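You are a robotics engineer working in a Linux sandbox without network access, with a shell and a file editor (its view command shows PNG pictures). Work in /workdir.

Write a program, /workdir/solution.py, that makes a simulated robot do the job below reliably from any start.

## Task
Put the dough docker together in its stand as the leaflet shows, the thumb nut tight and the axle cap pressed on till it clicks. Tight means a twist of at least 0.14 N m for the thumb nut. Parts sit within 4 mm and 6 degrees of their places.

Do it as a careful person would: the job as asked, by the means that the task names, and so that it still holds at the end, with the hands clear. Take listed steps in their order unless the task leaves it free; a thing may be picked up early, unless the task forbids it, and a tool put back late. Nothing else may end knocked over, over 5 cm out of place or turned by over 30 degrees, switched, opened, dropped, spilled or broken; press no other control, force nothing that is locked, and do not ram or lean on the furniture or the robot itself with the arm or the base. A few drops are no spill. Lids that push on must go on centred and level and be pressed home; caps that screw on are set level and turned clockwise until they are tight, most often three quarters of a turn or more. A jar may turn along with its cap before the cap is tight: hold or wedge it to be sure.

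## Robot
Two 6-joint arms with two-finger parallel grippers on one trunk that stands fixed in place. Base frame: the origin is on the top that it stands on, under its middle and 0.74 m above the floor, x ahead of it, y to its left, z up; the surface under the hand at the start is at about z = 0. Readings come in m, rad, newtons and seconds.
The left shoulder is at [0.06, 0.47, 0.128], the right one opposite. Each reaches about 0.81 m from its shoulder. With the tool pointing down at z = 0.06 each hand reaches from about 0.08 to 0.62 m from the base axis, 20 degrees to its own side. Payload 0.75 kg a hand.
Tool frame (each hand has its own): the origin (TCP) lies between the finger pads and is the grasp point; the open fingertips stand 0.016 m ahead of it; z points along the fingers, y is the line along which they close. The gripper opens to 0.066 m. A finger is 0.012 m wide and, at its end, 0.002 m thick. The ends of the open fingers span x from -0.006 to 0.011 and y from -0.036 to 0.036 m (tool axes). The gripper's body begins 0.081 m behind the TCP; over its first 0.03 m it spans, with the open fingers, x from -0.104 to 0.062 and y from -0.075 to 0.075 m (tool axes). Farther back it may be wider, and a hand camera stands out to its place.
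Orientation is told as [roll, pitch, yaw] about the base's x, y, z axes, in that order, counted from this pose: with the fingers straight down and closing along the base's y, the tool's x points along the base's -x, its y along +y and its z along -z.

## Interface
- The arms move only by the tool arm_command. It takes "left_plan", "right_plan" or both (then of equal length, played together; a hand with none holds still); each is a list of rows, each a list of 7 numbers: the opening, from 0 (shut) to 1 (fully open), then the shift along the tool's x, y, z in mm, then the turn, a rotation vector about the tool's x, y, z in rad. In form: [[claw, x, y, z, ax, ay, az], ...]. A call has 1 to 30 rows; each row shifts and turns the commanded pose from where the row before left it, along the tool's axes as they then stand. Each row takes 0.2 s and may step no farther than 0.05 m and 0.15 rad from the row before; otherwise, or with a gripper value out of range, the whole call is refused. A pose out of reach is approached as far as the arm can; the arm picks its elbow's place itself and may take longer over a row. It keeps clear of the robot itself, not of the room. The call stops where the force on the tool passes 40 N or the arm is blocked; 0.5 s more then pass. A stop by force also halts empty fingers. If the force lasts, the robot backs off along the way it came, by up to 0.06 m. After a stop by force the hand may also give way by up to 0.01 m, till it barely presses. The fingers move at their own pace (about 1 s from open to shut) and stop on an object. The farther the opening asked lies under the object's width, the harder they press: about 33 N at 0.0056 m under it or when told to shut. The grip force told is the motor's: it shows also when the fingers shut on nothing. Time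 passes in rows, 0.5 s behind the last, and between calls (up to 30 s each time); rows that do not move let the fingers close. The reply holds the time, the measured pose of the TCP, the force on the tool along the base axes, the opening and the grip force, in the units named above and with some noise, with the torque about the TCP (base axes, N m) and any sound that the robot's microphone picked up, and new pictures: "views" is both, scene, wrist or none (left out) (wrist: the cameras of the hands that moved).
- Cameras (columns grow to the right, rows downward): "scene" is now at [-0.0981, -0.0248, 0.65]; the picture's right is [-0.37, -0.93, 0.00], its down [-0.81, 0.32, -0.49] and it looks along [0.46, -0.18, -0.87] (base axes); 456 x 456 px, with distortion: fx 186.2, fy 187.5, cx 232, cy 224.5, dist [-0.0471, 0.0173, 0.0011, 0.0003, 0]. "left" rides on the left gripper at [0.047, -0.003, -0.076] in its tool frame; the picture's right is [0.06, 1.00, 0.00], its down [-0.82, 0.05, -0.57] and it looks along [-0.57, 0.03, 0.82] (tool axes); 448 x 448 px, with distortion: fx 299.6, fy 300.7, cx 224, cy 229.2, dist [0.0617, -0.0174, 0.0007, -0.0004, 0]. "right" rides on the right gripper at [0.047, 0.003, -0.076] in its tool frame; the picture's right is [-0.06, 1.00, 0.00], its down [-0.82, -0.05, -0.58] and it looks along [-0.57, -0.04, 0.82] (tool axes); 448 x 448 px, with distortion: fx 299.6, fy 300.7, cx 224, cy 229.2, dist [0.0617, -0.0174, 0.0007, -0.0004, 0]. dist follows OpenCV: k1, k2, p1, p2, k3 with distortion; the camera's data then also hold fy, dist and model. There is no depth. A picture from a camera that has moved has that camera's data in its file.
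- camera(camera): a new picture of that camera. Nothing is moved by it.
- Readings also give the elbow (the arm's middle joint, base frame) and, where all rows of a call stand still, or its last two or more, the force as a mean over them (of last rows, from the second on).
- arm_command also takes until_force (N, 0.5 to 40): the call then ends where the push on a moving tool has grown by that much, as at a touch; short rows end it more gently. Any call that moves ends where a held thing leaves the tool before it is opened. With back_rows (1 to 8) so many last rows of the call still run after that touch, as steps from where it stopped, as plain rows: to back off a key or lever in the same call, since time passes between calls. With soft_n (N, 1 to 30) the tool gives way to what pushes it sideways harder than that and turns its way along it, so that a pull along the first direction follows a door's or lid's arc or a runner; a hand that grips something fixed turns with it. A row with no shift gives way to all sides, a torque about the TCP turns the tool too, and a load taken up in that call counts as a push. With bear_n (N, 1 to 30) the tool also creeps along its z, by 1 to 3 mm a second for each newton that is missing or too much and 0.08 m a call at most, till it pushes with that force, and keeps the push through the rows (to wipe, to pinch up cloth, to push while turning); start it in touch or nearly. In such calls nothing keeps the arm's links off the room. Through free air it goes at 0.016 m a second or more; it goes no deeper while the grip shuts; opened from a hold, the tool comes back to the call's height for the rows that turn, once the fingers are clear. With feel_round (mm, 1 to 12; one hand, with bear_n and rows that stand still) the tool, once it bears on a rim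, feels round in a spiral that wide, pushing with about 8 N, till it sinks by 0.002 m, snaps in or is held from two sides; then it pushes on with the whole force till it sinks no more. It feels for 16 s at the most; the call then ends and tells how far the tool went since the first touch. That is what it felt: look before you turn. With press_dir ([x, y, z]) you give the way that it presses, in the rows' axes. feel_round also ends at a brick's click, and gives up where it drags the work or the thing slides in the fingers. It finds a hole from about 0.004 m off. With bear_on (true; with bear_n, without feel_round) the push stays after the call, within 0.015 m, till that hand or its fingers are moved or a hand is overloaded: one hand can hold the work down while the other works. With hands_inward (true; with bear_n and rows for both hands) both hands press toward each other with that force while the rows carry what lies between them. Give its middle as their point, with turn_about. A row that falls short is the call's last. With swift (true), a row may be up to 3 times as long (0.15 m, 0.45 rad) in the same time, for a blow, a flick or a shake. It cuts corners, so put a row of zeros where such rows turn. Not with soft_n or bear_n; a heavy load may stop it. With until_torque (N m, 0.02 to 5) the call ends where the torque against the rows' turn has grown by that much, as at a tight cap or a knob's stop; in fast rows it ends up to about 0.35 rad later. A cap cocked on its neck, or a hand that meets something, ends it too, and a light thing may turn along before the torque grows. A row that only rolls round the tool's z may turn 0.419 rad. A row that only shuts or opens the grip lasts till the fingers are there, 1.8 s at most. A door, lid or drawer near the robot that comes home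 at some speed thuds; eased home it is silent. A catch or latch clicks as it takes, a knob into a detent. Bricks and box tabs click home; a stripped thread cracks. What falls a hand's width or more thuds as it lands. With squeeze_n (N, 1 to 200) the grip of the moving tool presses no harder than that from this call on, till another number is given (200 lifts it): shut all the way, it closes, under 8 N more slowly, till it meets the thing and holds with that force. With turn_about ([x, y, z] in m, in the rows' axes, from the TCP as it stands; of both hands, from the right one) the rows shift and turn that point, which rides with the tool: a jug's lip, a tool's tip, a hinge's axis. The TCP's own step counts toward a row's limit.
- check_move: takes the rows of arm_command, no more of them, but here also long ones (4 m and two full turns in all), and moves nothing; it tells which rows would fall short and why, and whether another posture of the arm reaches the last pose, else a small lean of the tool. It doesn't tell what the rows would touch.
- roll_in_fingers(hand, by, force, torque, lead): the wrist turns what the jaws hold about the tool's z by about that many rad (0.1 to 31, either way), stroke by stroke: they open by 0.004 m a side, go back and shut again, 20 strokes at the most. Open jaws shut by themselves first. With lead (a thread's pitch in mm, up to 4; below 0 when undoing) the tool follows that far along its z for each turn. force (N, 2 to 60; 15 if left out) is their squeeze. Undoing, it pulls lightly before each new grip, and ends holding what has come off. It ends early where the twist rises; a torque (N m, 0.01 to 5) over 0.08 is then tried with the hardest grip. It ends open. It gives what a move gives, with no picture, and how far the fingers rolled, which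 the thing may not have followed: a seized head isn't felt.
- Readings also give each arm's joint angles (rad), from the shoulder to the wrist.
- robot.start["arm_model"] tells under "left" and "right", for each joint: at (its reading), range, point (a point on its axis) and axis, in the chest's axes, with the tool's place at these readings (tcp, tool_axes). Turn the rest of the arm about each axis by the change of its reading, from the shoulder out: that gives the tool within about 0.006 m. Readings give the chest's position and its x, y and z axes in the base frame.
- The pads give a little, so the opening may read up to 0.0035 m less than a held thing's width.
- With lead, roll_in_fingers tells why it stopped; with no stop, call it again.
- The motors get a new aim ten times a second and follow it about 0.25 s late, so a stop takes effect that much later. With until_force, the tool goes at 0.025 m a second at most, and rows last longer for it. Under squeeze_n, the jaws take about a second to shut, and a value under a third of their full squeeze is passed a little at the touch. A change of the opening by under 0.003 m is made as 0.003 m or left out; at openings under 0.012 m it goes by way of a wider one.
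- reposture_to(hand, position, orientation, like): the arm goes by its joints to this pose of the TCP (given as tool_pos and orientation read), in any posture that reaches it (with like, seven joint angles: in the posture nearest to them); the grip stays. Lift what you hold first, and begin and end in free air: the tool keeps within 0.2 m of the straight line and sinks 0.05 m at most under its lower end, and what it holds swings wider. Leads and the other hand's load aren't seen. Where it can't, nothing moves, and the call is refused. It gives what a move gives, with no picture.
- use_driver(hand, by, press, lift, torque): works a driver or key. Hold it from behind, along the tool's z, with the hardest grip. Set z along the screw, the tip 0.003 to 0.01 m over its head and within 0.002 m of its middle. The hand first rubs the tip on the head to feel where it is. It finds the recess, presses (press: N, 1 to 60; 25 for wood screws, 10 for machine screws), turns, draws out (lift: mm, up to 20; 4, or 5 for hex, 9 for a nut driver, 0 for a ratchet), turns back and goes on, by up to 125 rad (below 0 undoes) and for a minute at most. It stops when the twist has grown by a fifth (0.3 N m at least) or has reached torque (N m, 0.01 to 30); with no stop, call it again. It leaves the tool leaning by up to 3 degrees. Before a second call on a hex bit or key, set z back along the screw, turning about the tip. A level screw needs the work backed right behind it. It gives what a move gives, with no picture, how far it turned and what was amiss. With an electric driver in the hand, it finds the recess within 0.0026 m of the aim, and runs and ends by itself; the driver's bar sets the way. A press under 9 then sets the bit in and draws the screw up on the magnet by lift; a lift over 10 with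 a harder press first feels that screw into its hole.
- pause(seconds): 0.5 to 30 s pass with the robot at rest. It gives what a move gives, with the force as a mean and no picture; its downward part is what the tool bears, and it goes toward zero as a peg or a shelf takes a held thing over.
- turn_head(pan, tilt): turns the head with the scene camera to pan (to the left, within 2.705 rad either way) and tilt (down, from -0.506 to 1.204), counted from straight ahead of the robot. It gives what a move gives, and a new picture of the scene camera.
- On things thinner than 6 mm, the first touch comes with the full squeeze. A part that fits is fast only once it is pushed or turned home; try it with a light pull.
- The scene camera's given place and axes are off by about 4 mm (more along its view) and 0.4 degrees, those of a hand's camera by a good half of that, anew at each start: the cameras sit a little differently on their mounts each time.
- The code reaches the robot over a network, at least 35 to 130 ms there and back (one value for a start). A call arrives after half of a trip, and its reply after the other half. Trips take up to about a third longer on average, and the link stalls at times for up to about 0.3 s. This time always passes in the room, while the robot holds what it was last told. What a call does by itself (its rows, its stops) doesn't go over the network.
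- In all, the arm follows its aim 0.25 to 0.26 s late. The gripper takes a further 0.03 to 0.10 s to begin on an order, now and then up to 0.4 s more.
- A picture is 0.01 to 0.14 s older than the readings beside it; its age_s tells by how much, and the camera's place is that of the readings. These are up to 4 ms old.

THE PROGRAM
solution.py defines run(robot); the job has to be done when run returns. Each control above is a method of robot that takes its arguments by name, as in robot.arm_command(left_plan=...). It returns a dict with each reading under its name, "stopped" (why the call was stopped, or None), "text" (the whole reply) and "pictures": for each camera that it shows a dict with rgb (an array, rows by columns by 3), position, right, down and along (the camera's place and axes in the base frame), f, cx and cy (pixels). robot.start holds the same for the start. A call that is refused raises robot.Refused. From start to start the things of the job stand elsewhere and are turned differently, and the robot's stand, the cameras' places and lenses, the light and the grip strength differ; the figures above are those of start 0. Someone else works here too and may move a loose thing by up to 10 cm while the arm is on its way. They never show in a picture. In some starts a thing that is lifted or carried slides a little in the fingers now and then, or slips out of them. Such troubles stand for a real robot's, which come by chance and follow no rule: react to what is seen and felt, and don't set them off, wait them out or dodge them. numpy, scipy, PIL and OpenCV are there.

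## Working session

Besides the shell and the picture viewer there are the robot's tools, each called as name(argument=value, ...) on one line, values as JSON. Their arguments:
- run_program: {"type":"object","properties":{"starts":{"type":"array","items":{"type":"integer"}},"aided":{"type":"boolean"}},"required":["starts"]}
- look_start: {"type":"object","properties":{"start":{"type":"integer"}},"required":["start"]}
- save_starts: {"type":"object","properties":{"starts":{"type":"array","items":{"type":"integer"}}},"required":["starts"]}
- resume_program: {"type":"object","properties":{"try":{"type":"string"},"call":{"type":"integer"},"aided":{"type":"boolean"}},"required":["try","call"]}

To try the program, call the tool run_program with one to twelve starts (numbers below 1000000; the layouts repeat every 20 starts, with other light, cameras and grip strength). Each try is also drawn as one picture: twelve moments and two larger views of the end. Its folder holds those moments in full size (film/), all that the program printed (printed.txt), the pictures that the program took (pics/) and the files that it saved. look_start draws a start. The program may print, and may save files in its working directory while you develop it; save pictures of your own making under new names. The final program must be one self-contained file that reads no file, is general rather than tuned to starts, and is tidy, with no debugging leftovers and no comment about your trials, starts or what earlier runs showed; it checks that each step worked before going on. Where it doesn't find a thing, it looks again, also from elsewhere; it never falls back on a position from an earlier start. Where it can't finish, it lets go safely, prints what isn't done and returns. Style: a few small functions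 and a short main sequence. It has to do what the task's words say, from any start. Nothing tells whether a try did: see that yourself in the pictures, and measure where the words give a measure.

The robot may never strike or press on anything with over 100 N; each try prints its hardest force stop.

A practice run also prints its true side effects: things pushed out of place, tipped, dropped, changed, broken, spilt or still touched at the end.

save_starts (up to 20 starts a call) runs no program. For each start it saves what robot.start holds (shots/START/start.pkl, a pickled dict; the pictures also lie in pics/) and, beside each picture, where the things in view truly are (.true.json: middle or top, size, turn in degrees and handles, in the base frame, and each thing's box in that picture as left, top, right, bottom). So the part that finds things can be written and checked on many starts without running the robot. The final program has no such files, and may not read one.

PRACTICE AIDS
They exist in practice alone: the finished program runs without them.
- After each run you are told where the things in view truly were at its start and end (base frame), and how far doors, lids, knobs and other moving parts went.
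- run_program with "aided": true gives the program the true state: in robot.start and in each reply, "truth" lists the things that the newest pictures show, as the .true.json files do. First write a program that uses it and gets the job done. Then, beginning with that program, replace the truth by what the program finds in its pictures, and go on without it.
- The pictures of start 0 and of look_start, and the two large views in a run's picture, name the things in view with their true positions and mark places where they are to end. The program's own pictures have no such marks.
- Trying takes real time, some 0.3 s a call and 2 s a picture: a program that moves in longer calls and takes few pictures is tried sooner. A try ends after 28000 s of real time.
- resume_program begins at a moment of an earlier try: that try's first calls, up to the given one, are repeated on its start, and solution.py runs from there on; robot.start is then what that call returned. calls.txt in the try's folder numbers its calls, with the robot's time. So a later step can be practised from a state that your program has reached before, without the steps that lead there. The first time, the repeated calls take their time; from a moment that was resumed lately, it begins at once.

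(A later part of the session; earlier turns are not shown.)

```bash
cd /workdir && cat dev/kin.py dev/vis.py dev/vis2.py dev/lib1.py
```

```text
SIGN = {'left': -1., 'right': 1.}
def Rz(a): c, s = np.cos(a), np.sin(a); return np.array([[c, -s, 0], [s, c, 0], [0, 0, 1.]])
def Ry(a): c, s = np.cos(a), np.sin(a); return np.array([[c, 0, s], [0, 1., 0], [-s, 0, c]])
def Rx(a): c, s = np.cos(a), np.sin(a); return np.array([[1., 0, 0], [0, c, -s], [0, s, c]])
UP = np.array([0.05955, 0, 0.3]); FORE = 0.3; HAND = 0.1997
def shoulder(h): return np.array([0.06, -0.47 * SIGN[h], 0.128])
def fk(h, q, full=False):
    A = Rz(q[0]); B = A @ Ry(q[1]); C = B @ Ry(q[2]); D = C @ Rz(q[3]); E = D @ Ry(q[4]); F = E @ Rz(q[5])
    s = shoulder(h); e = s + B @ UP; w = e + C[:, 2] * FORE; p = w + F[:, 2] * HAND
    if full: return p, F, [s, s, e, w, w, w], [A[:, 2], B[:, 1], C[:, 1], D[:, 2], E[:, 1], F[:, 2]]
    return p, F
def ik(h, p, R, like=None):
    w = p - R[:, 2] * HAND - shoulder(h)
    L = np.linalg.norm(UP); d = np.linalg.norm(w); off = np.arctan2(UP[0], UP[2])
    c = (d * d - L * L - FORE ** 2) / (2 * L * FORE)
    if abs(c) > 1: return None
    bend = np.arccos(c)
    q1 = np.arctan2(w[1], w[0])
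    q2 = np.arctan2(np.hypot(w[0], w[1]), w[2]) - np.arctan2(FORE * np.sin(bend), L + FORE * c) - off
    q3 = bend + off
    M = (Rz(q1) @ Ry(q2 + q3)).T @ R
    q5 = np.arccos(np.clip(M[2, 2], -1, 1)); q4 = np.arctan2(M[1, 2], M[0, 2]); q6 = np.arctan2(M[2, 1], -M[2, 0])
    q = np.array([q1, q2, q3, q4, q5, q6])
    if like is not None:
        wrap = lambda a: (a + np.pi) % (2 * np.pi) - np.pi
        alt = np.array([q1, q2, q3, wrap(q4 + np.pi), -q5, wrap(q6 + np.pi)])
        if np.abs(alt - like).sum() < np.abs(q - like).sum(): q = alt
    return q
def jq(h, r):
    a = np.array(r[h + '_joint angles']); s = SIGN[h]
    return np.array([s * a[0], a[1], a[3], s * a[4], a[5], s * a[6]])
def aim(h, p, tilt=0., spin=0.):
    """tool pointing down, leaning outward by tilt, spun about its own z"""
    d = np.array(p) - shoulder(h)
    return Rz(np.arctan2(d[1], d[0])) @ Ry(np.pi - tilt) @ Rz(spin)
CAM = {'left': np.array([0.047, -0.003, -0.076]), 'right': np.array([0.047, 0.003, -0.076])}
def project(pic, P, pose=None):
    c, M = pose if pose is not None else (np.array(pic['position']), np.array([pic['right'], pic['down'], pic['along']]).T)
    X = (np.atleast_2d(P) - c) @ M
    x, y = X[:, 0] / X[:, 2], X[:, 1] / X[:, 2]
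    k1, k2, p1, p2, k3 = pic['dist']; r2 = x * x + y * y; f = 1 + r2 * (k1 + r2 * (k2 + r2 * k3))
    return np.c_[pic['f'] * (x * f + 2 * p1 * x * y + p2 * (r2 + 2 * x * x)) + pic['cx'], pic['fy'] * (y * f + p1 * (r2 + 2 * y * y) + 2 * p2 * x * y) + pic['cy']]
def rays(pic, uv):
    K = np.array([[pic['f'], 0, pic['cx']], [0, pic['fy'], pic['cy']], [0, 0, 1]])
    n = cv2.undistortPoints(np.array(uv, float).reshape(-1, 1, 2), K, np.array(pic['dist'], float)).reshape(-1, 2)
    return np.c_[n, np.ones(len(n))]
def unit(v): return v / np.linalg.norm(v, axis=-1, keepdims=True)
def turn(v): return Rot.from_rotvec(v).as_matrix()
class View:
    def __init__(s, pic):
        s.pic = pic; s.rgb = np.asarray(pic['rgb'])
        s.c = np.array(pic['position'], float)
        s.M = Rot.from_matrix(np.array([pic['right'], pic['down'], pic['along']], float).T).as_matrix()
        s.img = cv2.GaussianBlur(s.rgb.astype(np.float32), (0, 0), 0.8)
        s.gx = cv2.Sobel(s.img, -1, 1, 0, ksize=1) / 2; s.gy = cv2.Sobel(s.img, -1, 0, 1, ksize=1) / 2
        s.free = np.zeros(s.rgb.shape[:2], np.uint8); s.free[3:-3, 3:-3] = 1
    def project(s, P):
        X = (P - s.c) @ s.M
        z = np.maximum(X[..., 2], 1e-3); x, y = X[..., 0] / z, X[..., 1] / z
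        k1, k2, p1, p2, k3 = s.pic['dist']; r2 = np.minimum(x * x + y * y, 3); f = 1 + r2 * (k1 + r2 * (k2 + r2 * k3))
        return np.stack([s.pic['f'] * (x * f + 2 * p1 * x * y + p2 * (r2 + 2 * x * x)) + s.pic['cx'],
                         s.pic['fy'] * (y * f + p1 * (r2 + 2 * y * y) + 2 * p2 * x * y) + s.pic['cy']], -1)
    def ray(s, uv): return unit(rays(s.pic, uv) @ s.M.T)
    def at(s, img, uv, how=cv2.INTER_LINEAR):
        flat = np.clip(uv, -9, 999).astype(np.float32).reshape(-1, uv.shape[-2], 2)
        out = cv2.remap(img, flat, None, how)
        return out.reshape(uv.shape[:-1] + img.shape[2:])
    def contour(s, P, T):
        uv = s.project(P); t = unit(s.project(P + 1e-4 * T) - uv + 1e-12)
        return uv, np.stack([-t[..., 1], t[..., 0]], -1)
    def slope(s, uv, n, how=cv2.INTER_LINEAR):
        return s.at(s.gx, uv, how) * n[..., :1] + s.at(s.gy, uv, how) * n[..., 1:]
    def edges(s, uv, n, reach, tint=None):
        d = np.arange(-reach - .5, reach + .6, .5)
        g = s.slope(uv[:, None] + d[:, None] * n[:, None], n[:, None], cv2.INTER_CUBIC)
        e = np.linalg.norm(g, axis=-1)
        if tint is not None: e = np.where(tint.any(-1)[:, None], (g * tint[:, None]).sum(-1), e)
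        peak = (e[:, 1:-1] >= e[:, :-2]) & (e[:, 1:-1] > e[:, 2:])
        k = np.argmax(peak * e[:, 1:-1] / (1 + (d[1:-1] / reach) ** 2), 1); i = np.arange(len(uv))
        a, b, c = e[i, k], e[i, k + 1], e[i, k + 2]
        off = d[k + 1] + np.clip(0.25 * (a - c) / np.minimum(a - 2 * b + c, -1e-6), -.5, .5)
        return off, b * peak[i, k]
def fit(views, model, x, sigma, reach=(5, 3, 2, 1.5), dbg=None):
    """model(x, view) -> points, tangents, shown, tint"""
    x = np.array(x, float); x0 = x.copy(); sigma = np.array(sigma, float)
    for r in reach:
        J, E, W, seen = [], [], [], 0
        for v in views:
            P, T, ok, tint = model(x, v)
            uv, n = v.contour(P, T)
            ok = ok & (v.at(v.free, uv, cv2.INTER_NEAREST) > 0)
            off, power = v.edges(uv, n, r, tint)
            J.append(np.array([((v.project(model(x + 0.01 * d, v)[0]) - uv) * n).sum(1) * 100 for d in np.diag(sigma)]).T[ok])
            E.append(off[ok]); W.append(np.clip((power[ok] - 1.5) / 6, 0, 1))
            if dbg is not None and r == reach[-1]: dbg.append((v, uv[ok], (uv + off[:, None] * n)[ok], W[-1]))
        J, E, W = np.vstack(J), np.concatenate(E), np.concatenate(W)
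        step = np.zeros(len(x))
        for scale in (r, r / 2, r / 3, r / 3):
            w = W / (1 + ((E - J @ step) / scale) ** 2) ** 2
            H = J.T @ (J * w[:, None]) + np.eye(len(x))
            step = np.linalg.solve(H, J.T @ (w * E) - (x - x0) / sigma)
        x = x + step * sigma
    good = (np.abs(E - J @ step) < 0.8) & (W > 0.15)
    return x, (good.mean() if len(good) else 0), int(good.sum())
def draw(dbg, path, k=3, box=None):
    ims=[]
    for v in {id(d[0]):d[0] for d in dbg}.values():
        im=cv2.resize(((v.rgb/255.)**0.7*255).astype(np.uint8),None,fx=k,fy=k,interpolation=cv2.INTER_CUBIC)
        pts=[]
        for vv,uv,found,w in dbg:
            if vv is not v: continue
            pts.append(uv)
            for a,b,c in zip(uv,found,w):
                cv2.circle(im,tuple(int(t) for t in (a+.5)*k),1,(0,255,0),-1)
                if np.linalg.norm(a-b)>0.8 or c<0.15: cv2.circle(im,tuple(int(t) for t in (b+.5)*k),1,(255,0,255),-1)
        if box:
            pts=np.vstack(pts)
            if len(pts)==0: continue
            m=(pts.min(0)+pts.max(0))/2*k; s=int((np.ptp(pts,axis=0).max()+16)*k)
            im=cv2.resize(cv2.getRectSubPix(im,(s,s),tuple(map(float,m))),(box,box),interpolation=cv2.INTER_AREA)
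        ims.append(im[::-1,::-1] if v.pic['f']>290 else im)
    if path: sheet(ims,path)
    return ims
def sheet(ims,path,cols=None):
    cols=cols or max(1,min(len(ims),1900//ims[0].shape[1])); ims=[cv2.resize(np.ascontiguousarray(i),ims[0].shape[1::-1]) for i in ims]
    ims=ims+[ims[0]*0]*(-len(ims)%cols)
    cv2.imwrite(path,np.vstack([np.hstack(ims[i:i+cols]) for i in range(0,len(ims),cols)])[...,::-1])
FINGER = np.array([[-18.9, 4.7, -30], [-1.5, -.2, 16.5], [8.4, .1, 17.4], [14.4, 15.8, -15]]) / 1000
Z = np.array([0, 0, 1.])
def basis(a):
    e = unit(np.cross(a, [0, 1., 0] if abs(a[1]) < .9 else [1., 0, 0])); return e, np.cross(a, e)
def circle(c, a, r, n):
    e, f = basis(a); t = np.arange(n) * 2 * np.pi / n
    out = np.cos(t)[:, None] * e + np.sin(t)[:, None] * f
    return c + r * out, np.cross(a, out), out
RING = {'disc': (.0177, .0046, .010), 'spacer': (.0107, .0046, .010), 'wheel': (.0190, .0046, .012), 'nut': (.0145, .0046, .010)}
def ring_model(kind, top, a, v):
    R, r, H = RING[kind]
    P1, T1, o1 = circle(top, a, R, 40); P2, T2, _ = circle(top, a, r, 20)
    bright = np.array([1., 0, 0]) * (kind != 'spacer')
    tint = np.vstack([np.tile(-bright, (40, 1)), np.tile([.8, .4, 0], (20, 1))])
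    return np.vstack([P1, P2]), np.vstack([T1, T2]), np.ones(60, bool), tint
def finger_mask(v, p, R, gap):
    for sg in (1, -1):
        C, A, B, D = (FINGER + [0, gap / 2, 0]) * [1, sg, 1]
        line = lambda a, b, k: a + np.linspace(0, k, 8)[:, None] * (b - a)
        P = np.vstack([line(A, C, 1.6)[::-1], line(B, D, 1.9)])
        uv = v.project(P @ R.T + p)
        side = 900 if sg > 0 else -450
        uv = np.vstack([uv, [[side, uv[-1, 1]], [side, 900], [uv[0, 0], 900]]])
        poly = [np.round(uv).astype(np.int32)]
        cv2.fillPoly(v.free, poly, 0); cv2.polylines(v.free, poly, True, 0, 5)
def search(v, model, x, steps):
    """best of the shifted copies of the model"""
    P, T, ok, tint = model(x, v); P, T, tint = P[ok], T[ok], tint[ok]
    _, n = v.contour(P, T)
    uv = v.project(P + steps[:, None])
    g = v.slope(uv, n); e = np.where(tint.any(-1), (g * tint).sum(-1), np.linalg.norm(g, axis=-1))
    free = v.at(v.free, uv, cv2.INTER_NEAREST)
    return (np.where(free, np.tanh(e / 8), 0.15)).mean(1)
def grid(r, d, e1=(1, 0, 0), e2=(0, 1, 0)):
    t = np.arange(-r, r + d / 2, d); a, b = np.meshgrid(t, t)
    return a.reshape(-1, 1) * np.array(e1) + b.reshape(-1, 1) * np.array(e2)
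class Bot:
    def __init__(s, robot):
        s.r = robot; s.last = robot.start; s.log=[robot.start]; s.rec=[]
        s.claw = {h: 1.0 for h in SIGN}
        s.lag = {h: np.zeros(6) for h in SIGN}
    def pose(s, h):
        return np.array(s.last[h + '_tool_pos']), rot(s.last[h + '_orientation'])
    def q(s,h): return ik(h,*s.pose(h),like=jq(h,s.last))
    def call(s, name, **k):
        r = getattr(s.r, name)(**k)
        if 'left_tool_pos' in r: s.last = r
        s.log.append(r)
        return r
    def band(s,h,q):
        _,_,pts,_=fk(h,q,True); reach=np.hypot(*(pts[3]-pts[0])[:2])
        hi=np.array([4,-2+80*reach,8,3,4,3])*1e-3; lo=np.array([-4,-7,-3,-3,-4,-3])*1e-3
        return lo,hi
    def rows(s,h,qs):
        q0=s.q(h); lag=s.lag[h].copy(); p0,Ra=fk(h,q0-lag); rows=[]
        qs=[q0]+list(qs)
        for i,q in enumerate(qs):
            d=(qs[i+1]-q) if i==0 else q-qs[i-1]
            lo,hi=s.band(h,q)
            lag=np.where(d>2e-4,lo,np.where(d<-2e-4,hi,lag))
            p,R=fk(h,q-lag)
            n=int(max(np.linalg.norm(p-p0)/0.049,np.linalg.norm(Rot.from_matrix(Ra.T@R).as_rotvec())/0.149))+1
            rv=Rot.from_matrix(Ra.T@R).as_rotvec()/n
            for k in range(n):
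                Rk=Ra@Rot.from_rotvec(rv*k).as_matrix()
                rows.append([float(v) for v in (s.claw[h],*(Rk.T@(p-p0)*1000/n),*rv)])
            p0,Ra=p,R
        s.lag[h]=lag
        return rows
    def jpath(s,h,q1):
        q0=s.q(h); n=int(np.abs((q1-q0)/[.07,.07,.09,.11,.11,.12]).max())+1
        return [q0+(q1-q0)*i/n for i in range(1,n+1)]
    def play(s,plans,views=None,**k):
        n=max(len(v) for v in plans.values())
        plans={h:v+[[s.claw[h],0,0,0,0,0,0]]*(n-len(v)) for h,v in plans.items()}
        for i in range(0,n,30):
            kk=dict(k)
            if views and i+30>=n: kk['views']=views
            r=s.call('arm_command',**{h+'_plan':v[i:i+30] for h,v in plans.items()},**kk)
            if r['stopped']:
                print('STOP',r['stopped'][:150])
                for h in plans: s.lag[h]=np.zeros(6)
                break
        return r
    def jmove(s,qs,views=None,**k):
        q0={h:s.q(h) for h in qs}; l0={h:s.lag[h].copy() for h in qs}
        r=s.play({h:s.rows(h,s.jpath(h,q))+[[s.claw[h],0,0,0,0,0,0]] for h,q in qs.items()},views,**k)
        for h in qs: s.rec.append((h,q0[h],l0[h],qs[h],s.lag[h].copy(),s.q(h),len(s.log)-1))
        return r
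    def save(s):
        pickle.dump((s.log,s.rec), open('log.pkl', 'wb'))
```

```bash
cd /workdir && cat dev/lib0.py dev/e4.py tmp/obs.py tmp/kfit3.py tmp/views.py tmp/fing2.py; cat tmp/kfit.py
```

```text
import numpy as np, cv2, pickle
from scipy.spatial.transform import Rotation as Rot
np.set_printoptions(precision=4, suppress=True, linewidth=200)
R0 = np.diag([-1., 1., -1.])
def rot(rpy): return Rot.from_euler('xyz', rpy).as_matrix() @ R0
def rpy(R): return Rot.from_matrix(R @ R0).as_euler('xyz')
class Bot:
    def __init__(s, robot):
        s.r = robot; s.last = robot.start; s.log=[robot.start]
        s.cmd = {h: s.pose(h) for h in ('left', 'right')}
        s.claw = {h: 1.0 for h in ('left', 'right')}
    def pose(s, h):
        return np.array(s.last[h + '_tool_pos']), rot(s.last[h + '_orientation'])
    def call(s, name, **k):
        r = getattr(s.r, name)(**k)
        if 'left_tool_pos' in r: s.last = r
        s.log.append(r)
        return r
    def rows(s, h, p, R, step=0.04, turn=0.14, claw=None):
        p0, Ra = s.cmd[h]
        rv = Rot.from_matrix(Ra.T @ R).as_rotvec()
        n = int(max(1, np.ceil(np.linalg.norm(p - p0) / step), np.ceil(np.linalg.norm(rv) / turn)))
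        out = []
        for i in range(n):
            Ri = Ra @ Rot.from_rotvec(rv * i / n).as_matrix()
            out.append([s.claw[h], *(Ri.T @ (p - p0) / n * 1000), *(rv / n)])
        return [[float(v) for v in r] for r in out]
    def move(s, h, p, R=None, views=None, step=0.04, claw=None, still=0, **k):
        p = np.array(p, float)
        if R is None: R = s.cmd[h][1]
        if claw is not None: s.claw[h] = claw
        rows = s.rows(h, p, R, step) + [[s.claw[h],0,0,0,0,0,0]]*still
        while rows:
            kk = dict(k)
            if views and len(rows) <= 30: kk['views'] = views
            r = s.call('arm_command', **{h + '_plan': rows[:30]}, **kk)
            rows = rows[30:]
            if r['stopped']: print('STOPPED', r['stopped']); break
        s.cmd[h] = (p, R)
        pm, Rm = s.pose(h)
        print(h, 'to', p, 'err mm', (pm - p) * 1000, 'deg', np.degrees(Rot.from_matrix(Rm @ R.T).as_rotvec()), 'F', r[h+'_ft_force'], 't', r['time'])
        return r
    def save(s):
        pickle.dump(s.log, open('log.pkl', 'wb'))
def run(robot):
    b = Bot(robot)
    th=robot.start['truth']
    fr=[t for t in th if t['name']=='docker frame'][0]['centre']; off=np.array(fr)-[0.319,-0.054,0.024]
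    C={'left':np.array([0.21,0.167,0.03])+off,'right':np.array([0.197,-0.287,0.03])+off}
    rng=np.random.default_rng(int(abs(robot.start['right_tool_pos'][0])*1e4))
    def view(h,target,near=False):
        for _ in range(20000):
            d=rng.uniform(0.17,0.33); tilt=rng.uniform(-0.35,0.7); side=rng.uniform(-.25,.25); spin=rng.uniform(-2.6,2.6)
            R=aim(h,target,tilt)@Rx(side)@Rz(spin)
            look=R@np.array([-0.3,0,0.95]); p=target-look*d-R@CAM[h]
            if near:
                p=np.array([0.17,0,0.2])+off+rng.uniform(-1,1,3)*[0.06,0.1,0.04]
                R=aim(h,p,rng.uniform(0,0.5))@Rz(spin)
                v=R.T@(target-p)-CAM[h]; v/=np.linalg.norm(v)
                if v@np.array([-0.45,0,0.89])<0.96: continue
            if p[2]<(0.16 if h=='right' or p[1]<0.05 else 0.09) or p[0]>0.36+off[0] or p[0]<0.12: continue
            if not near and (p[1]-off[1]/2)*-SIGN[h]<0.17: continue
            q=ik(h,p,R)
            if q is None or q[2]<0.45 or q[2]>2.6 or abs(q[3])>1.2 or q[4]>2.1 or q[4]<0.4 or abs(q[5])>2.9 or q[1]<-0.9: continue
            return q
    home={h:ik(h,np.array([0.28,-0.38*SIGN[h],0.22]),aim(h,[0.28,-0.38*SIGN[h],0.22])) for h in SIGN}
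    b.jmove(home)
    for i in range(16):
        b.jmove({h:view(h,C[h]) for h in SIGN},views='wrist')
    b.jmove(home)
    for h,o in (('left','right'),('right','left')):
        for i in range(8):
            q=view(h,C[o if i<5 else h],True)
            if q is not None: b.jmove({h:q},views='wrist')
        b.jmove({h:home[h]})
    for c in (0.75,0.5,0.25,0.0):
        b.claw={h:c for h in SIGN}
        b.play({h:[[c,0,0,0,0,0,0]]*3 for h in SIGN},'wrist')
    b.save()
import sys; sys.path.insert(0,'dev')
from L import *
G,X=pickle.load(open('tmp/fingfit.pkl','rb'))
KIND={'end disc':'disc','spacer':'spacer','pin wheel':'wheel'}
OUT={}
for st in (1,3,8):
    log,_=pickle.load(open(f'runs/006_start{st}/log.pkl','rb'))
    marks=[(KIND[t['name']],np.r_[t['centre'][:2],t['foot_top_z'][1]]) for t in log[0]['truth'] if t['name'] in KIND]
    ims=[];obs=[]
    for r in log[:-4]:
        for h,pic in r.get('pictures',{}).items():
            if h=='scene': continue
            v=View(pic); p=np.array(r[h+'_tool_pos']); R=rot(r[h+'_orientation'])
            x=X[(st,h)]; v.c=v.c+R@x[:3]; v.M=R@turn(x[3:])@R.T@v.M; finger_mask(v,p,R,r[h+'_finger_gap'])
            c0,M0=v.c.copy(),v.M.copy()
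            def seen(): return [i for i,(k,P) in enumerate(marks) if (P-v.c)@v.M[:,2]>0.05 and v.at(v.free,v.project(P[None]),cv2.INTER_NEAREST)[0] and np.linalg.norm(P-v.c)<0.45]
            S=seen()
            if len(S)<2: continue
            # coarse: colour score under image shift
            im=v.img; Rr,Gg,Bb=im[...,0],im[...,1],im[...,2]; blue=np.clip((Bb-Rr)/(Bb+Rr+10)/0.25,0,1)
            sh=grid(45,2,(1,0),(0,1)); sc=0
            for i in S:
                k,P=marks[i]; Rr_=RING[k][0]
                a=v.project(circle(P,Z,Rr_*0.7,12)[0]); b=v.project(circle(P-Z*0.005,Z,Rr_*1.6+0.003,12)[0])
                sc=sc+v.at(blue,b+sh[:,None]).mean(1)*(1-v.at(blue,a+sh[:,None]).mean(1))
            s=sh[np.argmax(sc)]; m=v.project(np.mean([marks[i][1] for i in S],0)[None])
            a,b=v.ray(m)[0],v.ray(m+s)[0]; v.M=turn(np.cross(b,a))@v.M
            found={}
            for rnd in range(2):
                found={};dbg=[]
                for i in seen():
                    k,P=marks[i]; model=lambda x,v:ring_model(k,x,Z,v)
                    steps=grid(0.012 if rnd==0 else 0.005,0.0007); x0=P+steps[np.argmax(search(v,model,P,steps))]
                    x,f,n=fit([v],model,x0,[0.005]*3,(3,2,1.5),dbg)
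                    if f>0.6 and n>30: found[i]=(v.project(x[None])[0],np.linalg.norm(x-v.c),f)
                if len(found)<2: break
                from scipy.optimize import least_squares
                def res(z):
                    v.c=c0+z[:3]; v.M=turn(z[3:])@M0
                    return np.r_[z[:3]/0.01,z[3:]/0.06,np.concatenate([(v.project(marks[i][1][None])[0]-o[0])/0.3 for i,o in found.items()])]
                o=least_squares(res,np.zeros(6),loss='soft_l1',f_scale=3); res(o.x)
            if len(found)<2: continue
            obs.append(dict(h=h,q=ik(h,p,R,jq(h,r)),c0=c0,M0=M0,p=p,R=R,pic={k:w for k,w in pic.items() if k!='rgb'},found=found,z=o.x,res=o.fun[6:]*0.3,rng={i:np.linalg.norm(marks[i][1]-v.c) for i in found},t=r['time']))
            if len(found)>=5 and len(ims)<400 and len(obs)%7==0: ims+=draw(dbg,None,3,470)
    OUT[st]=(marks,obs); print(st,len(obs),'median res',np.median(np.abs(np.concatenate([o['res'] for o in obs if len(o['found'])>=5]))))
    for k in RING:
        a=[o['found'][i][1]/o['rng'][i] for o in obs for i in o['found'] if marks[i][0]==k and len(o['found'])>=5]
        if a: print(k,len(a),np.median(a),np.std(a))
    sheet(ims[:4],f'tmp/m{st}.png')
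pickle.dump(OUT,open('tmp/obs.pkl','wb'))
for o in OUT[1][1]:
    if len(o['found'])>=5: print(o['h'][0],o['q'].round(2),(o['z'][:3]*1000).round(1),np.degrees(o['z'][3:]).round(1))
exec(open('tmp/kfit.py').read().split('for st,(marks')[0])
G,X=pickle.load(open('tmp/fingfit.pkl','rb'))
CAL={}
for st,(marks,obs) in OUT.items():
  for h in SIGN:
    O=[o for o in obs if o['h']==h and len(o['found'])>=3 and np.abs(o['res']).max()<1]
    c=O[0]['R'].T@(O[0]['c0']-O[0]['p']); M=O[0]['R'].T@O[0]['M0']
    sig=np.r_[[.1]*6,[.02]*3,[.003]*3,[.01]*3]
    def res(x):
        d=x*sig;out=[]
        for o in O:
            p,R=fk(h,o['q']+d[:6]); v=V0(o['pic']); v.c=p+d[6:9]+R@(c+d[9:12]); v.M=R@turn(d[12:])@M
            out+=[(v.project(marks[i][1][None])[0]-f[0]) for i,f in o['found'].items()]
        return np.r_[np.concatenate(out),x*.5]
    r=least_squares(res,np.zeros(15),loss='soft_l1',f_scale=.3); d=r.x*sig
    CAL[st,h]=(d[:6],d[6:9],c+d[9:12],turn(d[12:])@M); print(st,h,np.sqrt((r.fun[:-15]**2).mean()),d[9:]*1000)
pickle.dump(CAL,open('tmp/cal.pkl','wb'))
import sys; sys.path.insert(0,'dev')
from L import *
CAL=pickle.load(open('tmp/cal.pkl','rb'))
def views(run,st,upto=None):
    log=pickle.load(open(f'runs/{run}/log.pkl','rb'))
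    if isinstance(log,tuple): log=log[0]
    out=[]
    for i,r in enumerate(log[:upto]):
        for h,pic in r.get('pictures',{}).items():
            if h=='scene' or h+'_tool_pos' not in r: continue
            v=View(pic); q=ik(h,np.array(r[h+'_tool_pos']),rot(r[h+'_orientation']),jq(h,r))
            if q is None: continue
            o,b,c,M=CAL[st,h]; p,R=fk(h,q+o); p=p+b; v.c=p+R@c; v.M=R@M; finger_mask(v,p,R,r[h+'_finger_gap']); v.name=(run,i,h); out.append(v)
    return out
def rectify(v,z,x0,x1,y0,y1,s):
    X,Y=np.meshgrid(np.arange(x1,x0,-s),np.arange(y1,y0,-s),indexing='ij')
    im=v.at(((v.rgb/255.)**.7*255).astype(np.uint8),v.project(np.stack([X,Y,X*0+z],-1)),cv2.INTER_CUBIC).copy()
    for x in np.arange(np.ceil(x0*50)/50,x1,0.02):
        r=int(round((x1-x)/s)); cv2.line(im,(0,r),(12,r),(255,255,0)); cv2.putText(im,'%.2f'%x,(14,r+4),0,0.4,(255,255,0))
    for y in np.arange(np.ceil(y0*50)/50,y1,0.02):
        r=int(round((y1-y)/s)); cv2.line(im,(r,0),(r,12),(255,255,0)); cv2.putText(im,'%.2f'%y,(r-18,24),0,0.4,(255,255,0))
    return im
import sys; sys.path.insert(0,'dev')
from L import *
from scipy.optimize import least_squares
V=[]
for key,gap,pic,c,M in pickle.load(open('tmp/fing.pkl','rb')):
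    v=View(pic); v.key,v.gap,v.c0,v.M0=key,gap,c,M; V.append(v)
keys=sorted({v.key for v in V}); X={k:np.zeros(6) for k in keys}
G=np.array([[[-0.014,0,-0.03],[-0.006,0,0.016],[0.008,0,0.016],[0.014,0.02,-0.015]]]*2)
def finger(G,gap):
    P=[];T=[]
    for sg,g in zip((1,-1),G):
        V=(g+[0,gap/2,0])*[1,sg,1]
        for a,b,t in ((V[0],V[1],np.linspace(0,.93,20)),(V[1],V[2],np.linspace(.2,.8,6)),(V[2],V[3],np.linspace(.1,1,14))):
            P.append(a+t[:,None]*(b-a)); T.append(np.tile(unit(a-b)*sg,(len(t),1)))
    return np.vstack(P),np.vstack(T)
def setp(v,x): v.c=v.c0+x[:3]; v.M=turn(x[3:])@v.M0
SG=np.tile(np.array([[3,3,.01],[3,3,3],[3,3,3],[5,5,.01]]).ravel(),2)*1e-3; G0=G.copy()
SX=np.array([2.3,2.3,2.3,4,4,4])*1e-3
for it,reach in enumerate((16,12,8,4,3,2,2)):
    obs=[]
    for v in V:
        setp(v,X[v.key]); P,T=finger(G,v.gap); uv,n=v.contour(P,T)
        d=np.arange(-reach,reach+.1,.5); g=v.at(v.img,uv[:,None]+d[:,None]*n[:,None]).max(-1)
        off,pw=v.edges(uv,n,reach,np.ones((len(uv),3))/3)
        inner=v.at(v.img,uv+(off-3)[:,None]*n).max(-1)
        obs.append((uv+off[:,None]*n,n,np.clip((pw-3)/10,0,1)*(inner<45)))
    def res(z):
        Gz=G0+(z[:24]*SG).reshape(2,4,3); out=[z*0.5]
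        for v,(f,n,w) in zip(V,obs):
            k=keys.index(v.key); setp(v,z[24+6*k:30+6*k]*SX)
            out.append(((v.project(finger(Gz,v.gap)[0])-f)*n).sum(1)*w)
        return np.concatenate(out)
    z=np.r_[(G-G0).ravel()/SG,np.concatenate([X[k]/SX for k in keys])]
    from scipy.sparse import lil_matrix
    S=lil_matrix((len(z)+80*len(V),len(z)))
    for i in range(len(z)): S[i,i]=1
    for i,v in enumerate(V):
        k=keys.index(v.key); a=len(z)+80*i; S[a:a+80,:24]=1; S[a:a+80,24+6*k:30+6*k]=1
    o=least_squares(res,z,jac_sparsity=S,loss='soft_l1',f_scale=max(reach/4,0.7),max_nfev=15)
    G=G0+(o.x[:24]*SG).reshape(2,4,3)
    for i,k in enumerate(keys): X[k]=o.x[24+6*i:30+6*i]*SX
    print(it,np.median(np.abs(o.fun[len(z):])),np.mean([o_[2].mean() for o_ in obs]))
print((G*1000).round(2)); A=np.array([X[k] for k in keys])*1000; print(A.mean(0),A.std(0))
for h in SIGN:
    C=np.array([v.c0+X[v.key][:3] for v in V[:40] if v.key[1]==h])*1000; print(h,C.mean(0),C.std(0), np.array([v.c0 for v in V[:40] if v.key[1]==h]).mean(0)*1000)
for k in keys:
    if k[0] in(1,3,8): print(k,X[k]*1000)
r=o.fun[len(z):].reshape(len(V),80); print(np.median(r[:40],0).round(1)); print(np.median(r[[44,45,50,51,56,57]],0).round(1))
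pickle.dump((G,X),open('tmp/fingfit.pkl','wb'))
import sys; sys.path.insert(0,'dev')
from L import *
from scipy.optimize import least_squares
OUT=pickle.load(open('tmp/obs.pkl','rb'))
def grav(h,q):
    p,R,pts,ax=fk(h,q,True)
    ms=[(0.8,(pts[1]+2*pts[2])/3,1),(0.75,(pts[2]+pts[3])/2,2),(0.7,pts[3]+R[:,2]*0.08,5)]
    return np.array([sum(np.cross(c-pts[j],[0,0,-9.8*m])@ax[j] for m,c,k in ms if k>=j) for j in range(6)])
class V0(View):
    def __init__(s,pic): s.pic=pic
for st,(marks,obs) in OUT.items():
  log,rec=pickle.load(open(f'runs/006_start{st}/log.pkl','rb'))
  for h in SIGN:
    O=[o for o in obs if o['h']==h and len(o['found'])>=3 and np.abs(o['res']).max()<1]
    for o in O:
        rr=[r for r in rec if r[0]==h and log[r[-1]]['time']==o['t']]
        o['sg']=np.sign(rr[0][3]-rr[0][1]) if rr else np.zeros(6); o['g']=grav(h,o['q'])
    def run(use):
        def res(x):
            out=[]
            for o in O:
                q=o['q']; g=o['g']
                dq=x[:6]+use[0]*x[6:12]*g+use[1]*x[12:18]*o['sg']+use[2]*x[24:30]*(q-[0,0,1.6,0,1.4,0])+use[3]*x[30:36]*np.tanh(g/0.03)
                p,R=fk(h,q+dq); v=V0(o['pic'])
                v.c=p+R@(o['R'].T@(o['c0']-o['p'])+x[18:21])+use[4]*x[36:39]; v.M=R@turn(x[21:24])@o['R'].T@o['M0']
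                out+=[(v.project(marks[i][1][None])[0]-f[0]) for i,f in o['found'].items()]
            return np.r_[np.concatenate(out),x[:18]/0.1,x[18:21]/0.003,x[21:24]/0.01,x[24:36]/0.1,x[36:]/0.01]
        r=least_squares(res,np.zeros(39)); return r.x,np.sqrt((r.fun[:-39]**2).mean())
    print(st,h,len(O))
    for use in [(0,0,0,0,0),(1,0,0,0,0),(1,1,0,0,0),(1,1,0,1,0),(1,1,1,1,1)]:
        x,e=run(use); x=(x*1000).round(1)
        print('  ',use,round(e,2),*(['off',x[:6],'sag',x[7:11],'bl',x[12:18],'cam',x[18:24]] if use==(1,1,0,0,0) else ['gs',x[31:35],'scale',x[24:30],'base',x[36:]] if use[2] else []))
```

```bash
cd /workdir && ls shots/1 shots/1/pics runs runs/006_start1 | head -80; cat shots/1/pics/*scene.true.json | python3 -c "
import json,sys
d=json.load(sys.stdin)
print(json.dumps(d)[:5000])"
```

```text
runs:
002_start1
003_start1
004_start8
005_start1
005_start2
006_start1
006_start3
006_start8

runs/006_start1:
calls.txt
film
film.png
log.pkl
pics
printed.txt
solution.py

shots/1:
pics
start.pkl

shots/1/pics:
000_left.json
000_left.png
000_left.true.json
000_right.json
000_right.png
000_right.true.json
000_scene.json
000_scene.png
000_scene.true.json
{"time_s": 0.0, "things": [{"name": "docker frame", "centre": [0.319, -0.054, 0.024], "size": [0.194, 0.024, 0.172], "yaw": -90.0, "tilt": 90, "foot_top_z": [0.012, 0.036], "box": [197, 210, 255, 253]}, {"name": "end disc", "centre": [0.26, -0.25, 0.025], "size": [0.036, 0.034, 0.01], "yaw": -90.0, "tilt": 0, "foot_top_z": [0.02, 0.03], "box": [281, 230, 292, 240]}, {"name": "pin wheel", "centre": [0.145, 0.212, 0.026], "size": [0.057, 0.055, 0.012], "yaw": -90.0, "tilt": 0, "foot_top_z": [0.02, 0.032], "box": [133, 278, 154, 298]}, {"name": "spacer", "centre": [0.135, -0.255, 0.025], "size": [0.022, 0.021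, 0.01], "yaw": -90.0, "tilt": 0, "foot_top_z": [0.02, 0.03], "box": [295, 265, 303, 273]}, {"name": "pin wheel", "centre": [0.145, 0.122, 0.026], "size": [0.057, 0.055, 0.012], "yaw": -90.0, "tilt": 0, "foot_top_z": [0.02, 0.032], "box": [165, 274, 185, 293]}, {"name": "spacer", "centre": [0.135, -0.318, 0.025], "size": [0.022, 0.021, 0.01], "yaw": -90.0, "tilt": 0, "foot_top_z": [0.02, 0.03], "box": [315, 263, 323, 270]}, {"name": "pin wheel", "centre": [0.235, 0.212, 0.026], "size": [0.057, 0.055, 0.012], "yaw": -90.0, "tilt": 0, "foot_top_z": [0.02, 0.032], "box": [137, 252, 155, 268]}, {"name": "spacer", "centre": [0.195, -0.255, 0.025], "size": [0.022, 0.021, 0.01], "yaw": -90.0, "tilt": 0, "foot_top_z": [0.02, 0.03], "box": [290, 248, 297, 255]}, {"name": "pin wheel", "centre": [0.235, 0.122, 0.026], "size": [0.057, 0.055, 0.012], "yaw": -90.0, "tilt": 0, "foot_top_z": [0.02, 0.032], "box": [166, 247, 184, 264]}, {"name": "spacer", "centre": [0.195, -0.318, 0.025], "size": [0.022, 0.021, 0.01], "yaw": -90.0, "tilt": 0, "foot_top_z": [0.02, 0.03], "box": [308, 246, 316, 252]}, {"name": "pin wheel", "centre": [0.315, 0.167, 0.026], "size": [0.057, 0.055, 0.012], "yaw": -90.0, "tilt": 0, "foot_top_z": [0.02, 0.032], "box": [152, 229, 170, 243]}, {"name": "end disc", "centre": [0.26, -0.322, 0.025], "size": [0.036, 0.034, 0.01], "yaw": -90.0, "tilt": 0, "foot_top_z": [0.02, 0.03], "box": [301, 227, 313, 237]}, {"name": "thumb nut", "centre": [0.383, -0.234, 0.019], "size": [0.03, 0.029, 0.014], "yaw": 124.0, "tilt": 0, "foot_top_z": [0.012, 0.026], "box": [268, 203, 277, 211]}, {"name": "axle cap", "centre": [0.391, -0.313, 0.021], "size": [0.018, 0.018, 0.017], "yaw": 108.0, "tilt": 0, "foot_top_z": [0.012, 0.029], "box": [289, 201, 295, 207]}, {"name": "docker stand",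 "centre": [0.17, -0.08, 0.064], "size": [0.236, 0.072, 0.104], "yaw": -90.0, "tilt": 0, "foot_top_z": [0.012, 0.116], "box": [202, 242, 281, 284]}, {"name": "dough docker leaflet", "centre": [0.54, -0.05, 0.133], "size": [0.42, 0.193, 0.265], "yaw": -91.0, "tilt": 0, "foot_top_z": [0.0, 0.265], "box": [146, 112, 276, 209]}]}
```

View /workdir/runs/006_start1/film.png

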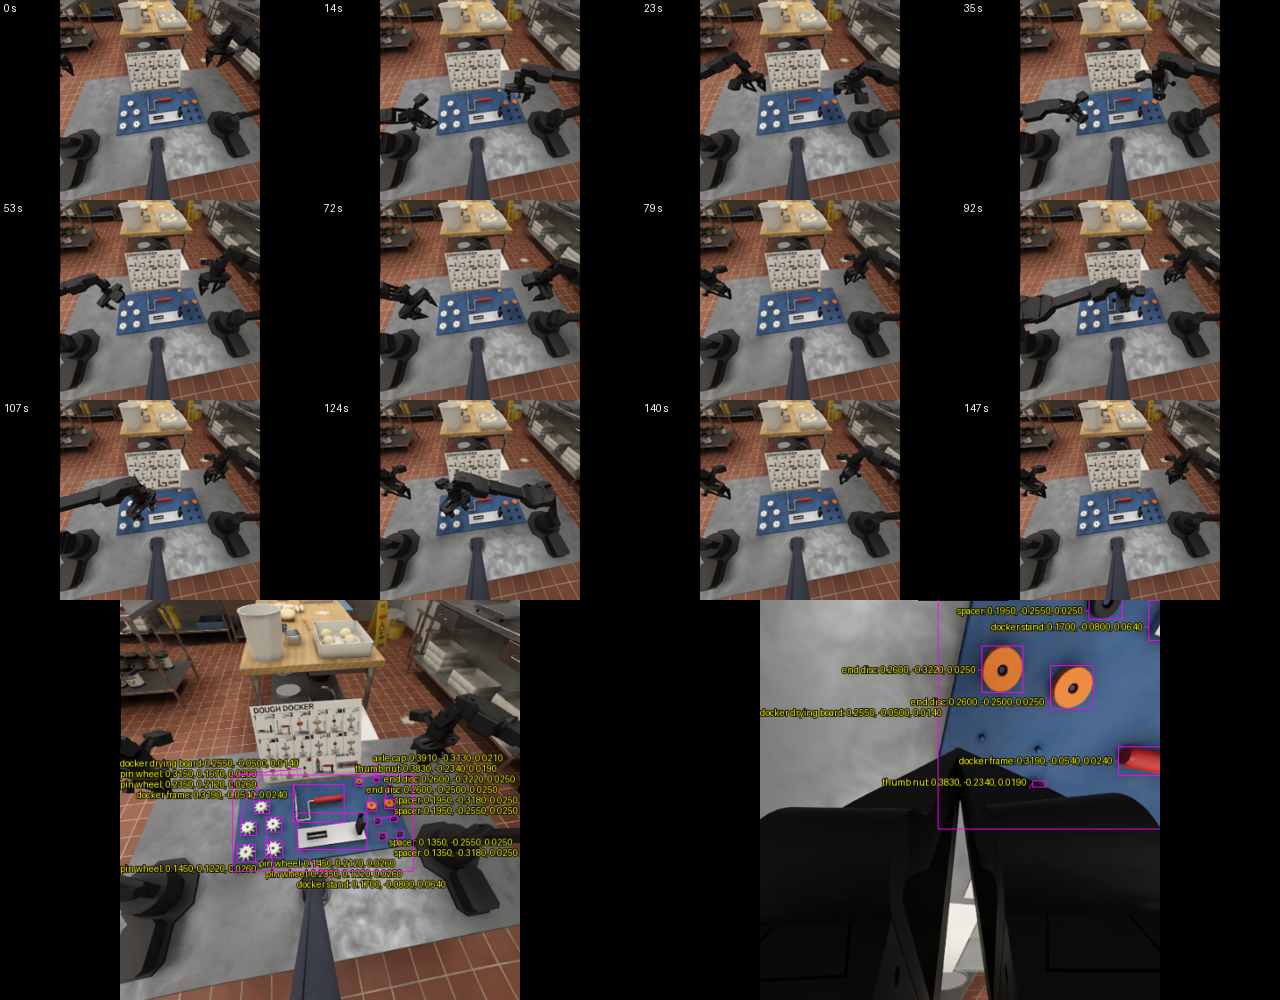

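```bash
cd /workdir && ls runs/006_start1/film runs/003_start1/pics runs/004_start8/pics | head -100; cat dev/mont.py dev/crop.py
```

```text
runs/003_start1/pics:
000_left.json
000_left.png
000_right.json
000_right.png
000_scene.json
000_scene.png
001_right.json
001_right.png
002_right.json
002_right.png
003_right.json
003_right.png
004_right.json
004_right.png
006_right.json
006_right.png
007_right.json
007_right.png
008_right.json
008_right.png
009_right.json
009_right.png
011_right.json
011_right.png
012_right.json
012_right.png
013_right.json
013_right.png
014_right.json
014_right.png
016_right.json
016_right.png
017_right.json
017_right.png
018_right.json
018_right.png
019_right.json
019_right.png
022_left.json
022_left.png

runs/004_start8/pics:
000_left.json
000_left.png
000_right.json
000_right.png
000_scene.json
000_scene.png
002_right.json
002_right.png
003_right.json
003_right.png
005_right.json
005_right.png
008_right.json
008_right.png
009_right.json
009_right.png
012_right.json
012_right.png
013_right.json
013_right.png
014_right.json
014_right.png
016_right.json
016_right.png
017_right.json
017_right.png
018_right.json
018_right.png
019_right.json
019_right.png
021_right.json
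021_right.png
026_left.json
026_left.png
027_left.json
027_left.png
028_left.json
028_left.png
030_left.json
030_left.png
031_left.json
031_left.png
032_right.json
032_right.png
032_scene.json
032_scene.png
033_left.json
033_left.png

runs/006_start1/film:
00_0s.png
01_14s.png
02_23s.png
03_35s.png
04_53s.png
05_72s.png
06_79s.png
import sys
from PIL import Image, ImageDraw
# usage: mont.py out cols scale rot files...
out,cols,scale,rot=sys.argv[1],int(sys.argv[2]),float(sys.argv[3]),int(sys.argv[4])
fs=sys.argv[5:]
S=int(448*scale)
W=Image.new('RGB',(cols*S,((len(fs)+cols-1)//cols)*S))
for i,f in enumerate(fs):
    im=Image.open(f).convert('RGB')
    if rot and 'scene' not in f: im=im.rotate(rot)
    im=im.resize((S,S),Image.LANCZOS)
    ImageDraw.Draw(im).text((3,3),f.split('/')[-1],fill=(255,255,0))
    W.paste(im,((i%cols)*S,(i//cols)*S))
W.save(out)
import sys
from PIL import Image, ImageDraw
# crop.py out cols size  file:cx:cy:half ...   (coordinates in the picture turned by 180 deg for hand cameras)
out,cols,S=sys.argv[1],int(sys.argv[2]),int(sys.argv[3]); it=sys.argv[4:]
W=Image.new('RGB',(cols*S,((len(it)+cols-1)//cols)*S))
for i,a in enumerate(it):
    f,cx,cy,hf,*g=a.split(':'); cx,cy,hf=int(cx),int(cy),int(hf)
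    im=Image.open(f).convert('RGB')
    if 'scene' not in f: im=im.rotate(180)
    im=im.crop((cx-hf,cy-hf,cx+hf,cy+hf))
    if g: im=im.point(lambda v:int(255*(v/255)**float(g[0])))
    im=im.resize((S,S),Image.BICUBIC); ImageDraw.Draw(im).text((3,3),f.split('/')[-1],fill=(255,255,0))
    W.paste(im,((i%cols)*S,(i//cols)*S))
W.save(out)
```

```bash
cd /workdir && python3 - <<'E'
import pickle,json,numpy as np
for s in range(20):
    r=pickle.load(open(f'shots/{s}/start.pkl','rb'))
    T={t['name']:t for t in json.load(open(f'shots/{s}/pics/000_scene.true.json'))['things']}
    g=lambda n:(T[n]['centre'],T[n]['tilt']) if n in T else None
    print(s,np.round(r['left_tool_pos'],2),np.round(r['right_tool_pos'],2),'st',T['docker stand']['centre'][:2],'leaf',T['dough docker leaflet']['centre'][:2],T['dough docker leaflet']['yaw'],'nut',g('thumb nut'),'cap',g('axle cap'))
print([k for k in r])
print(json.dumps(r['arm_model']['right'])[:1500])
E
python3 tmp/kfit3.py
```

```text
1 left 0.24709065370142513 [ 1.0846  0.24   -1.5703  5.3564 -2.0002  0.312 ]
1 right 0.37360718947803395 [ -1.2629  -0.7572  -1.6098 -14.2432   0.2302   0.7221]
3 left 0.2999648105537173 [-0.6521 -0.2378 -0.9416  4.0415 -0.9077 -0.2426]
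3 right 0.3138166420223643 [ 2.3161 -0.8287 -0.0881 -3.2319  2.4204  0.5292]
8 left 0.23243309179179503 [ 0.481  -0.4583 -1.3942 -4.7067  0.9722  0.329 ]
8 right 0.4075842522634885 [ 1.274  -2.9643 -1.6646 -8.2068 -3.5437  1.2321]Traceback (most recent call last):
  File "<stdin>", line 6, in <module>
KeyError: 'dough docker leaflet'
```

```bash
cd /workdir && python3 - <<'E'
import pickle,json,numpy as np
for s in range(20):
    r=pickle.load(open(f'shots/{s}/start.pkl','rb'))
    T={t['name']:t for t in json.load(open(f'shots/{s}/pics/000_scene.true.json'))['things']}
    g=lambda n:(T[n]['centre'],T[n]['tilt']) if n in T else None
    print(s,np.round(r['left_tool_pos'],2),np.round(r['right_tool_pos'],2),'st',T['docker stand']['centre'][:2],'leaf',g('dough docker leaflet'),'nut',g('thumb nut'),'cap',g('axle cap'),r['head pan, tilt'])
print([k for k in r])
print([(j['range']) for j in r['arm_model']['right']['joints']] if 'joints' in r['arm_model']['right'] else json.dumps(r['arm_model']['right'])[:1500])
E
```

```text
0 [0.4  0.47 0.2 ] [ 0.33 -0.4   0.34] st [0.22, -0.13] leaf None nut ([0.453, -0.254, 0.019], 0) cap ([0.453, -0.367, 0.021], 0) [-0.382, 1.054]
1 [0.4  0.47 0.29] [ 0.34 -0.39  0.29] st [0.17, -0.08] leaf ([0.54, -0.05, 0.133], 0) nut ([0.383, -0.234, 0.019], 0) cap ([0.391, -0.313, 0.021], 0) [-0.155, 0.974]
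2 [0.4  0.47 0.2 ] [ 0.28 -0.38  0.32] st [0.17, -0.08] leaf None nut ([0.323, -0.2, 0.019], 0) cap ([0.401, -0.296, 0.021], 0) [-0.094, 0.977]
3 [0.4  0.47 0.2 ] [ 0.32 -0.4   0.34] st [0.22, -0.13] leaf None nut ([0.365, -0.288, 0.019], 0) cap ([0.516, -0.367, 0.009], 89) [-0.288, 0.874]
4 [0.4  0.47 0.26] [ 0.34 -0.36  0.26] st [0.22, -0.13] leaf None nut ([0.451, -0.277, 0.019], 0) cap ([0.44, -0.375, 0.021], 0) [-0.229, 0.984]Traceback (most recent call last):
  File "<stdin>", line 6, in <module>
KeyError: 'docker stand'
```

```bash
cd /workdir && python3 - <<'E'
import pickle,json,numpy as np,glob
for s in range(20):
    r=pickle.load(open(f'shots/{s}/start.pkl','rb'))
    T={t['name']:t for f in glob.glob(f'shots/{s}/pics/*.true.json') for t in json.load(open(f))['things']}
    g=lambda n:(*T[n]['centre'],T[n]['tilt']) if n in T else None
    print(s,np.round(r['left_tool_pos'],2),np.round(r['right_tool_pos'],2),'st',g('docker stand'),'leaf',g('dough docker leaflet'),'nut',g('thumb nut'),'cap',g('axle cap'))
print([k for k in r])
print(json.dumps(r['arm_model']['right'])[:1200])
E
```

```text
0 [0.4  0.47 0.2 ] [ 0.33 -0.4   0.34] st (0.22, -0.13, 0.064, 0) leaf None nut (0.453, -0.254, 0.019, 0) cap (0.453, -0.367, 0.021, 0)
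1 [0.4  0.47 0.29] [ 0.34 -0.39  0.29] st (0.17, -0.08, 0.064, 0) leaf (0.54, -0.05, 0.133, 0) nut (0.383, -0.234, 0.019, 0) cap (0.391, -0.313, 0.021, 0)
2 [0.4  0.47 0.2 ] [ 0.28 -0.38  0.32] st (0.17, -0.08, 0.064, 0) leaf None nut (0.323, -0.2, 0.019, 0) cap (0.401, -0.296, 0.021, 0)
3 [0.4  0.47 0.2 ] [ 0.32 -0.4   0.34] st (0.22, -0.13, 0.064, 0) leaf None nut (0.365, -0.288, 0.019, 0) cap (0.516, -0.367, 0.009, 89)
4 [0.4  0.47 0.26] [ 0.34 -0.36  0.26] st (0.22, -0.13, 0.064, 0) leaf None nut (0.451, -0.277, 0.019, 0) cap (0.44, -0.375, 0.021, 0)
5 [0.4  0.47 0.2 ] [ 0.34 -0.49  0.34] st None leaf None nut (0.353, -0.243, 0.019, 0) cap (0.306, -0.355, 0.021, 0)
6 [0.4  0.47 0.2 ] [ 0.31 -0.33  0.34] st (0.17, -0.08, 0.064, 0) leaf (0.545, -0.05, 0.133, 0) nut (0.335, -0.184, 0.019, 0) cap (0.445, -0.267, 0.01, 139)
7 [0.4  0.47 0.2 ] [ 0.31 -0.44  0.34] st None leaf None nut (0.406, -0.195, 0.019, 0) cap (0.373, -0.338, 0.021, 0)
8 [0.4  0.47 0.3 ] [ 0.32 -0.34  0.3 ] st (0.17, -0.08, 0.064, 0) leaf None nut (0.322, -0.231, 0.019, 0) cap (0.365, -0.414, 0.009, 90)
9 [0.4  0.47 0.2 ] [ 0.36 -0.4   0.32] st None leaf None nut (0.394, -0.265, 0.019, 0) cap (0.349, -0.395, 0.009, 180)
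10 [0.4  0.47 0.21] [ 0.29 -0.41  0.36] st None leaf None nut (0.338, -0.266, 0.019, 0) cap (0.44, -0.216, 0.01, 160)
11 [0.4  0.47 0.2 ] [ 0.27 -0.32  0.36] st (0.17, -0.08, 0.064, 0) leaf None nut (0.34, -0.193, 0.019, 0) cap (0.38, -0.358, 0.021, 0)
12 [0.29 0.01 0.23] [ 0.38 -0.46  0.31] st (0.22, -0.08, 0.064, 0) leaf None nut (0.369, -0.22, 0.019, 0) cap (0.416, -0.327, 0.021, 0)
13 [0.4  0.47 0.2 ] [ 0.27 -0.32  0.36] st (0.17, -0.08, 0.064, 0) leaf None nut (0.239, -0.188, 0.019, 0) cap (0.303, -0.297, 0.021, 0)
14 [0.4  0.47 0.2 ] [ 0.28 -0.31  0.33] st (0.22, -0.13, 0.064, 0) leaf None nut (0.394, -0.234, 0.019, 0) cap (0.325, -0.429, 0.009, 90)
15 [0.4  0.47 0.2 ] [ 0.3  -0.41  0.33] st None leaf None nut (0.265, -0.194, 0.019, 0) cap (0.344, -0.358, 0.021, 0)
16 [0.29 0.   0.23] [ 0.3  -0.33  0.3 ] st (0.17, -0.08, 0.064, 0) leaf None nut (0.318, -0.2, 0.019, 0) cap (0.346, -0.348, 0.021, 0)
17 [0.29 0.01 0.23] [ 0.28 -0.36  0.29] st (0.17, -0.08, 0.064, 0) leaf None nut (0.399, -0.185, 0.019, 0) cap (0.37, -0.335, 0.021, 0)
18 [0.4  0.47 0.28] [ 0.32 -0.42  0.28] st (0.17, -0.08, 0.064, 0) leaf None nut (0.406, -0.268, 0.019, 0) cap (0.372, -0.317, 0.021, 0)
19 [0.4  0.47 0.28] [ 0.33 -0.38  0.29] st (0.17, -0.08, 0.064, 0) leaf None nut (0.398, -0.26, 0.019, 0) cap (0.209, -0.357, 0.021, 0)
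['stopped', 'text', 'time', 'left_tool_pos', 'left_orientation', 'left_ft_force', 'left_ft_torque', 'left_finger_gap', 'left_grip_force', 'left_joint angles', 'left_elbow', 'right_tool_pos', 'right_orientation', 'right_ft_force', 'right_ft_torque', 'right_finger_gap', 'right_grip_force', 'right_joint angles', 'right_elbow', 'chest position', 'chest axes', 'head pan, tilt', 'pictures', 'arm_model']
{"at": [0.33057, -0.23353, 0.0, 1.6242, 0.00262, 1.76016, 0.3276], "range": [[-3.05433, 3.05433], [-1.81514, 1.22173], [0.0, 0.0], [0.03491, 3.10669], [-3.05433, 3.05433], [-1.8326, 2.19911], [-3.05433, 3.05433]], "point": [[0.06, -0.47, -0.048], [0.06, -0.47, 0.0], [0.06, -0.47, 0.0], [0.0491, -0.4737, 0.3057], [0.2353, -0.4098, 0.3415], [0.3283, -0.3779, 0.3594], [0.3273, -0.378, 0.2547]], "axis": [[0.0, 0.0, 1.0], [-0.3246, 0.9458, 0.0], [0.0, 0.0, 0.0], [-0.3246, 0.9458, 0.0], [0.9306, 0.3194, 0.1791], [-0.3251, 0.9457, 0.0026], [-0.0096, -0.0006, -1.0]], "slides": [false, false, false, false, false, false, false], "tcp": [0.3265, -0.378, 0.1597], "tool_axes": [[-1.0, -0.0027, 0.0088], [-0.0027, 1.0, -0.0005], [-0.0088, -0.0006, -1.0]]}
```

```bash
cd /workdir && python3 dev/mont.py tmp/m.png 5 0.85 180 runs/003_start1/pics/00[2-9]_right.png runs/003_start1/pics/01[1-9]_right.png
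```

```text
(no output)
```

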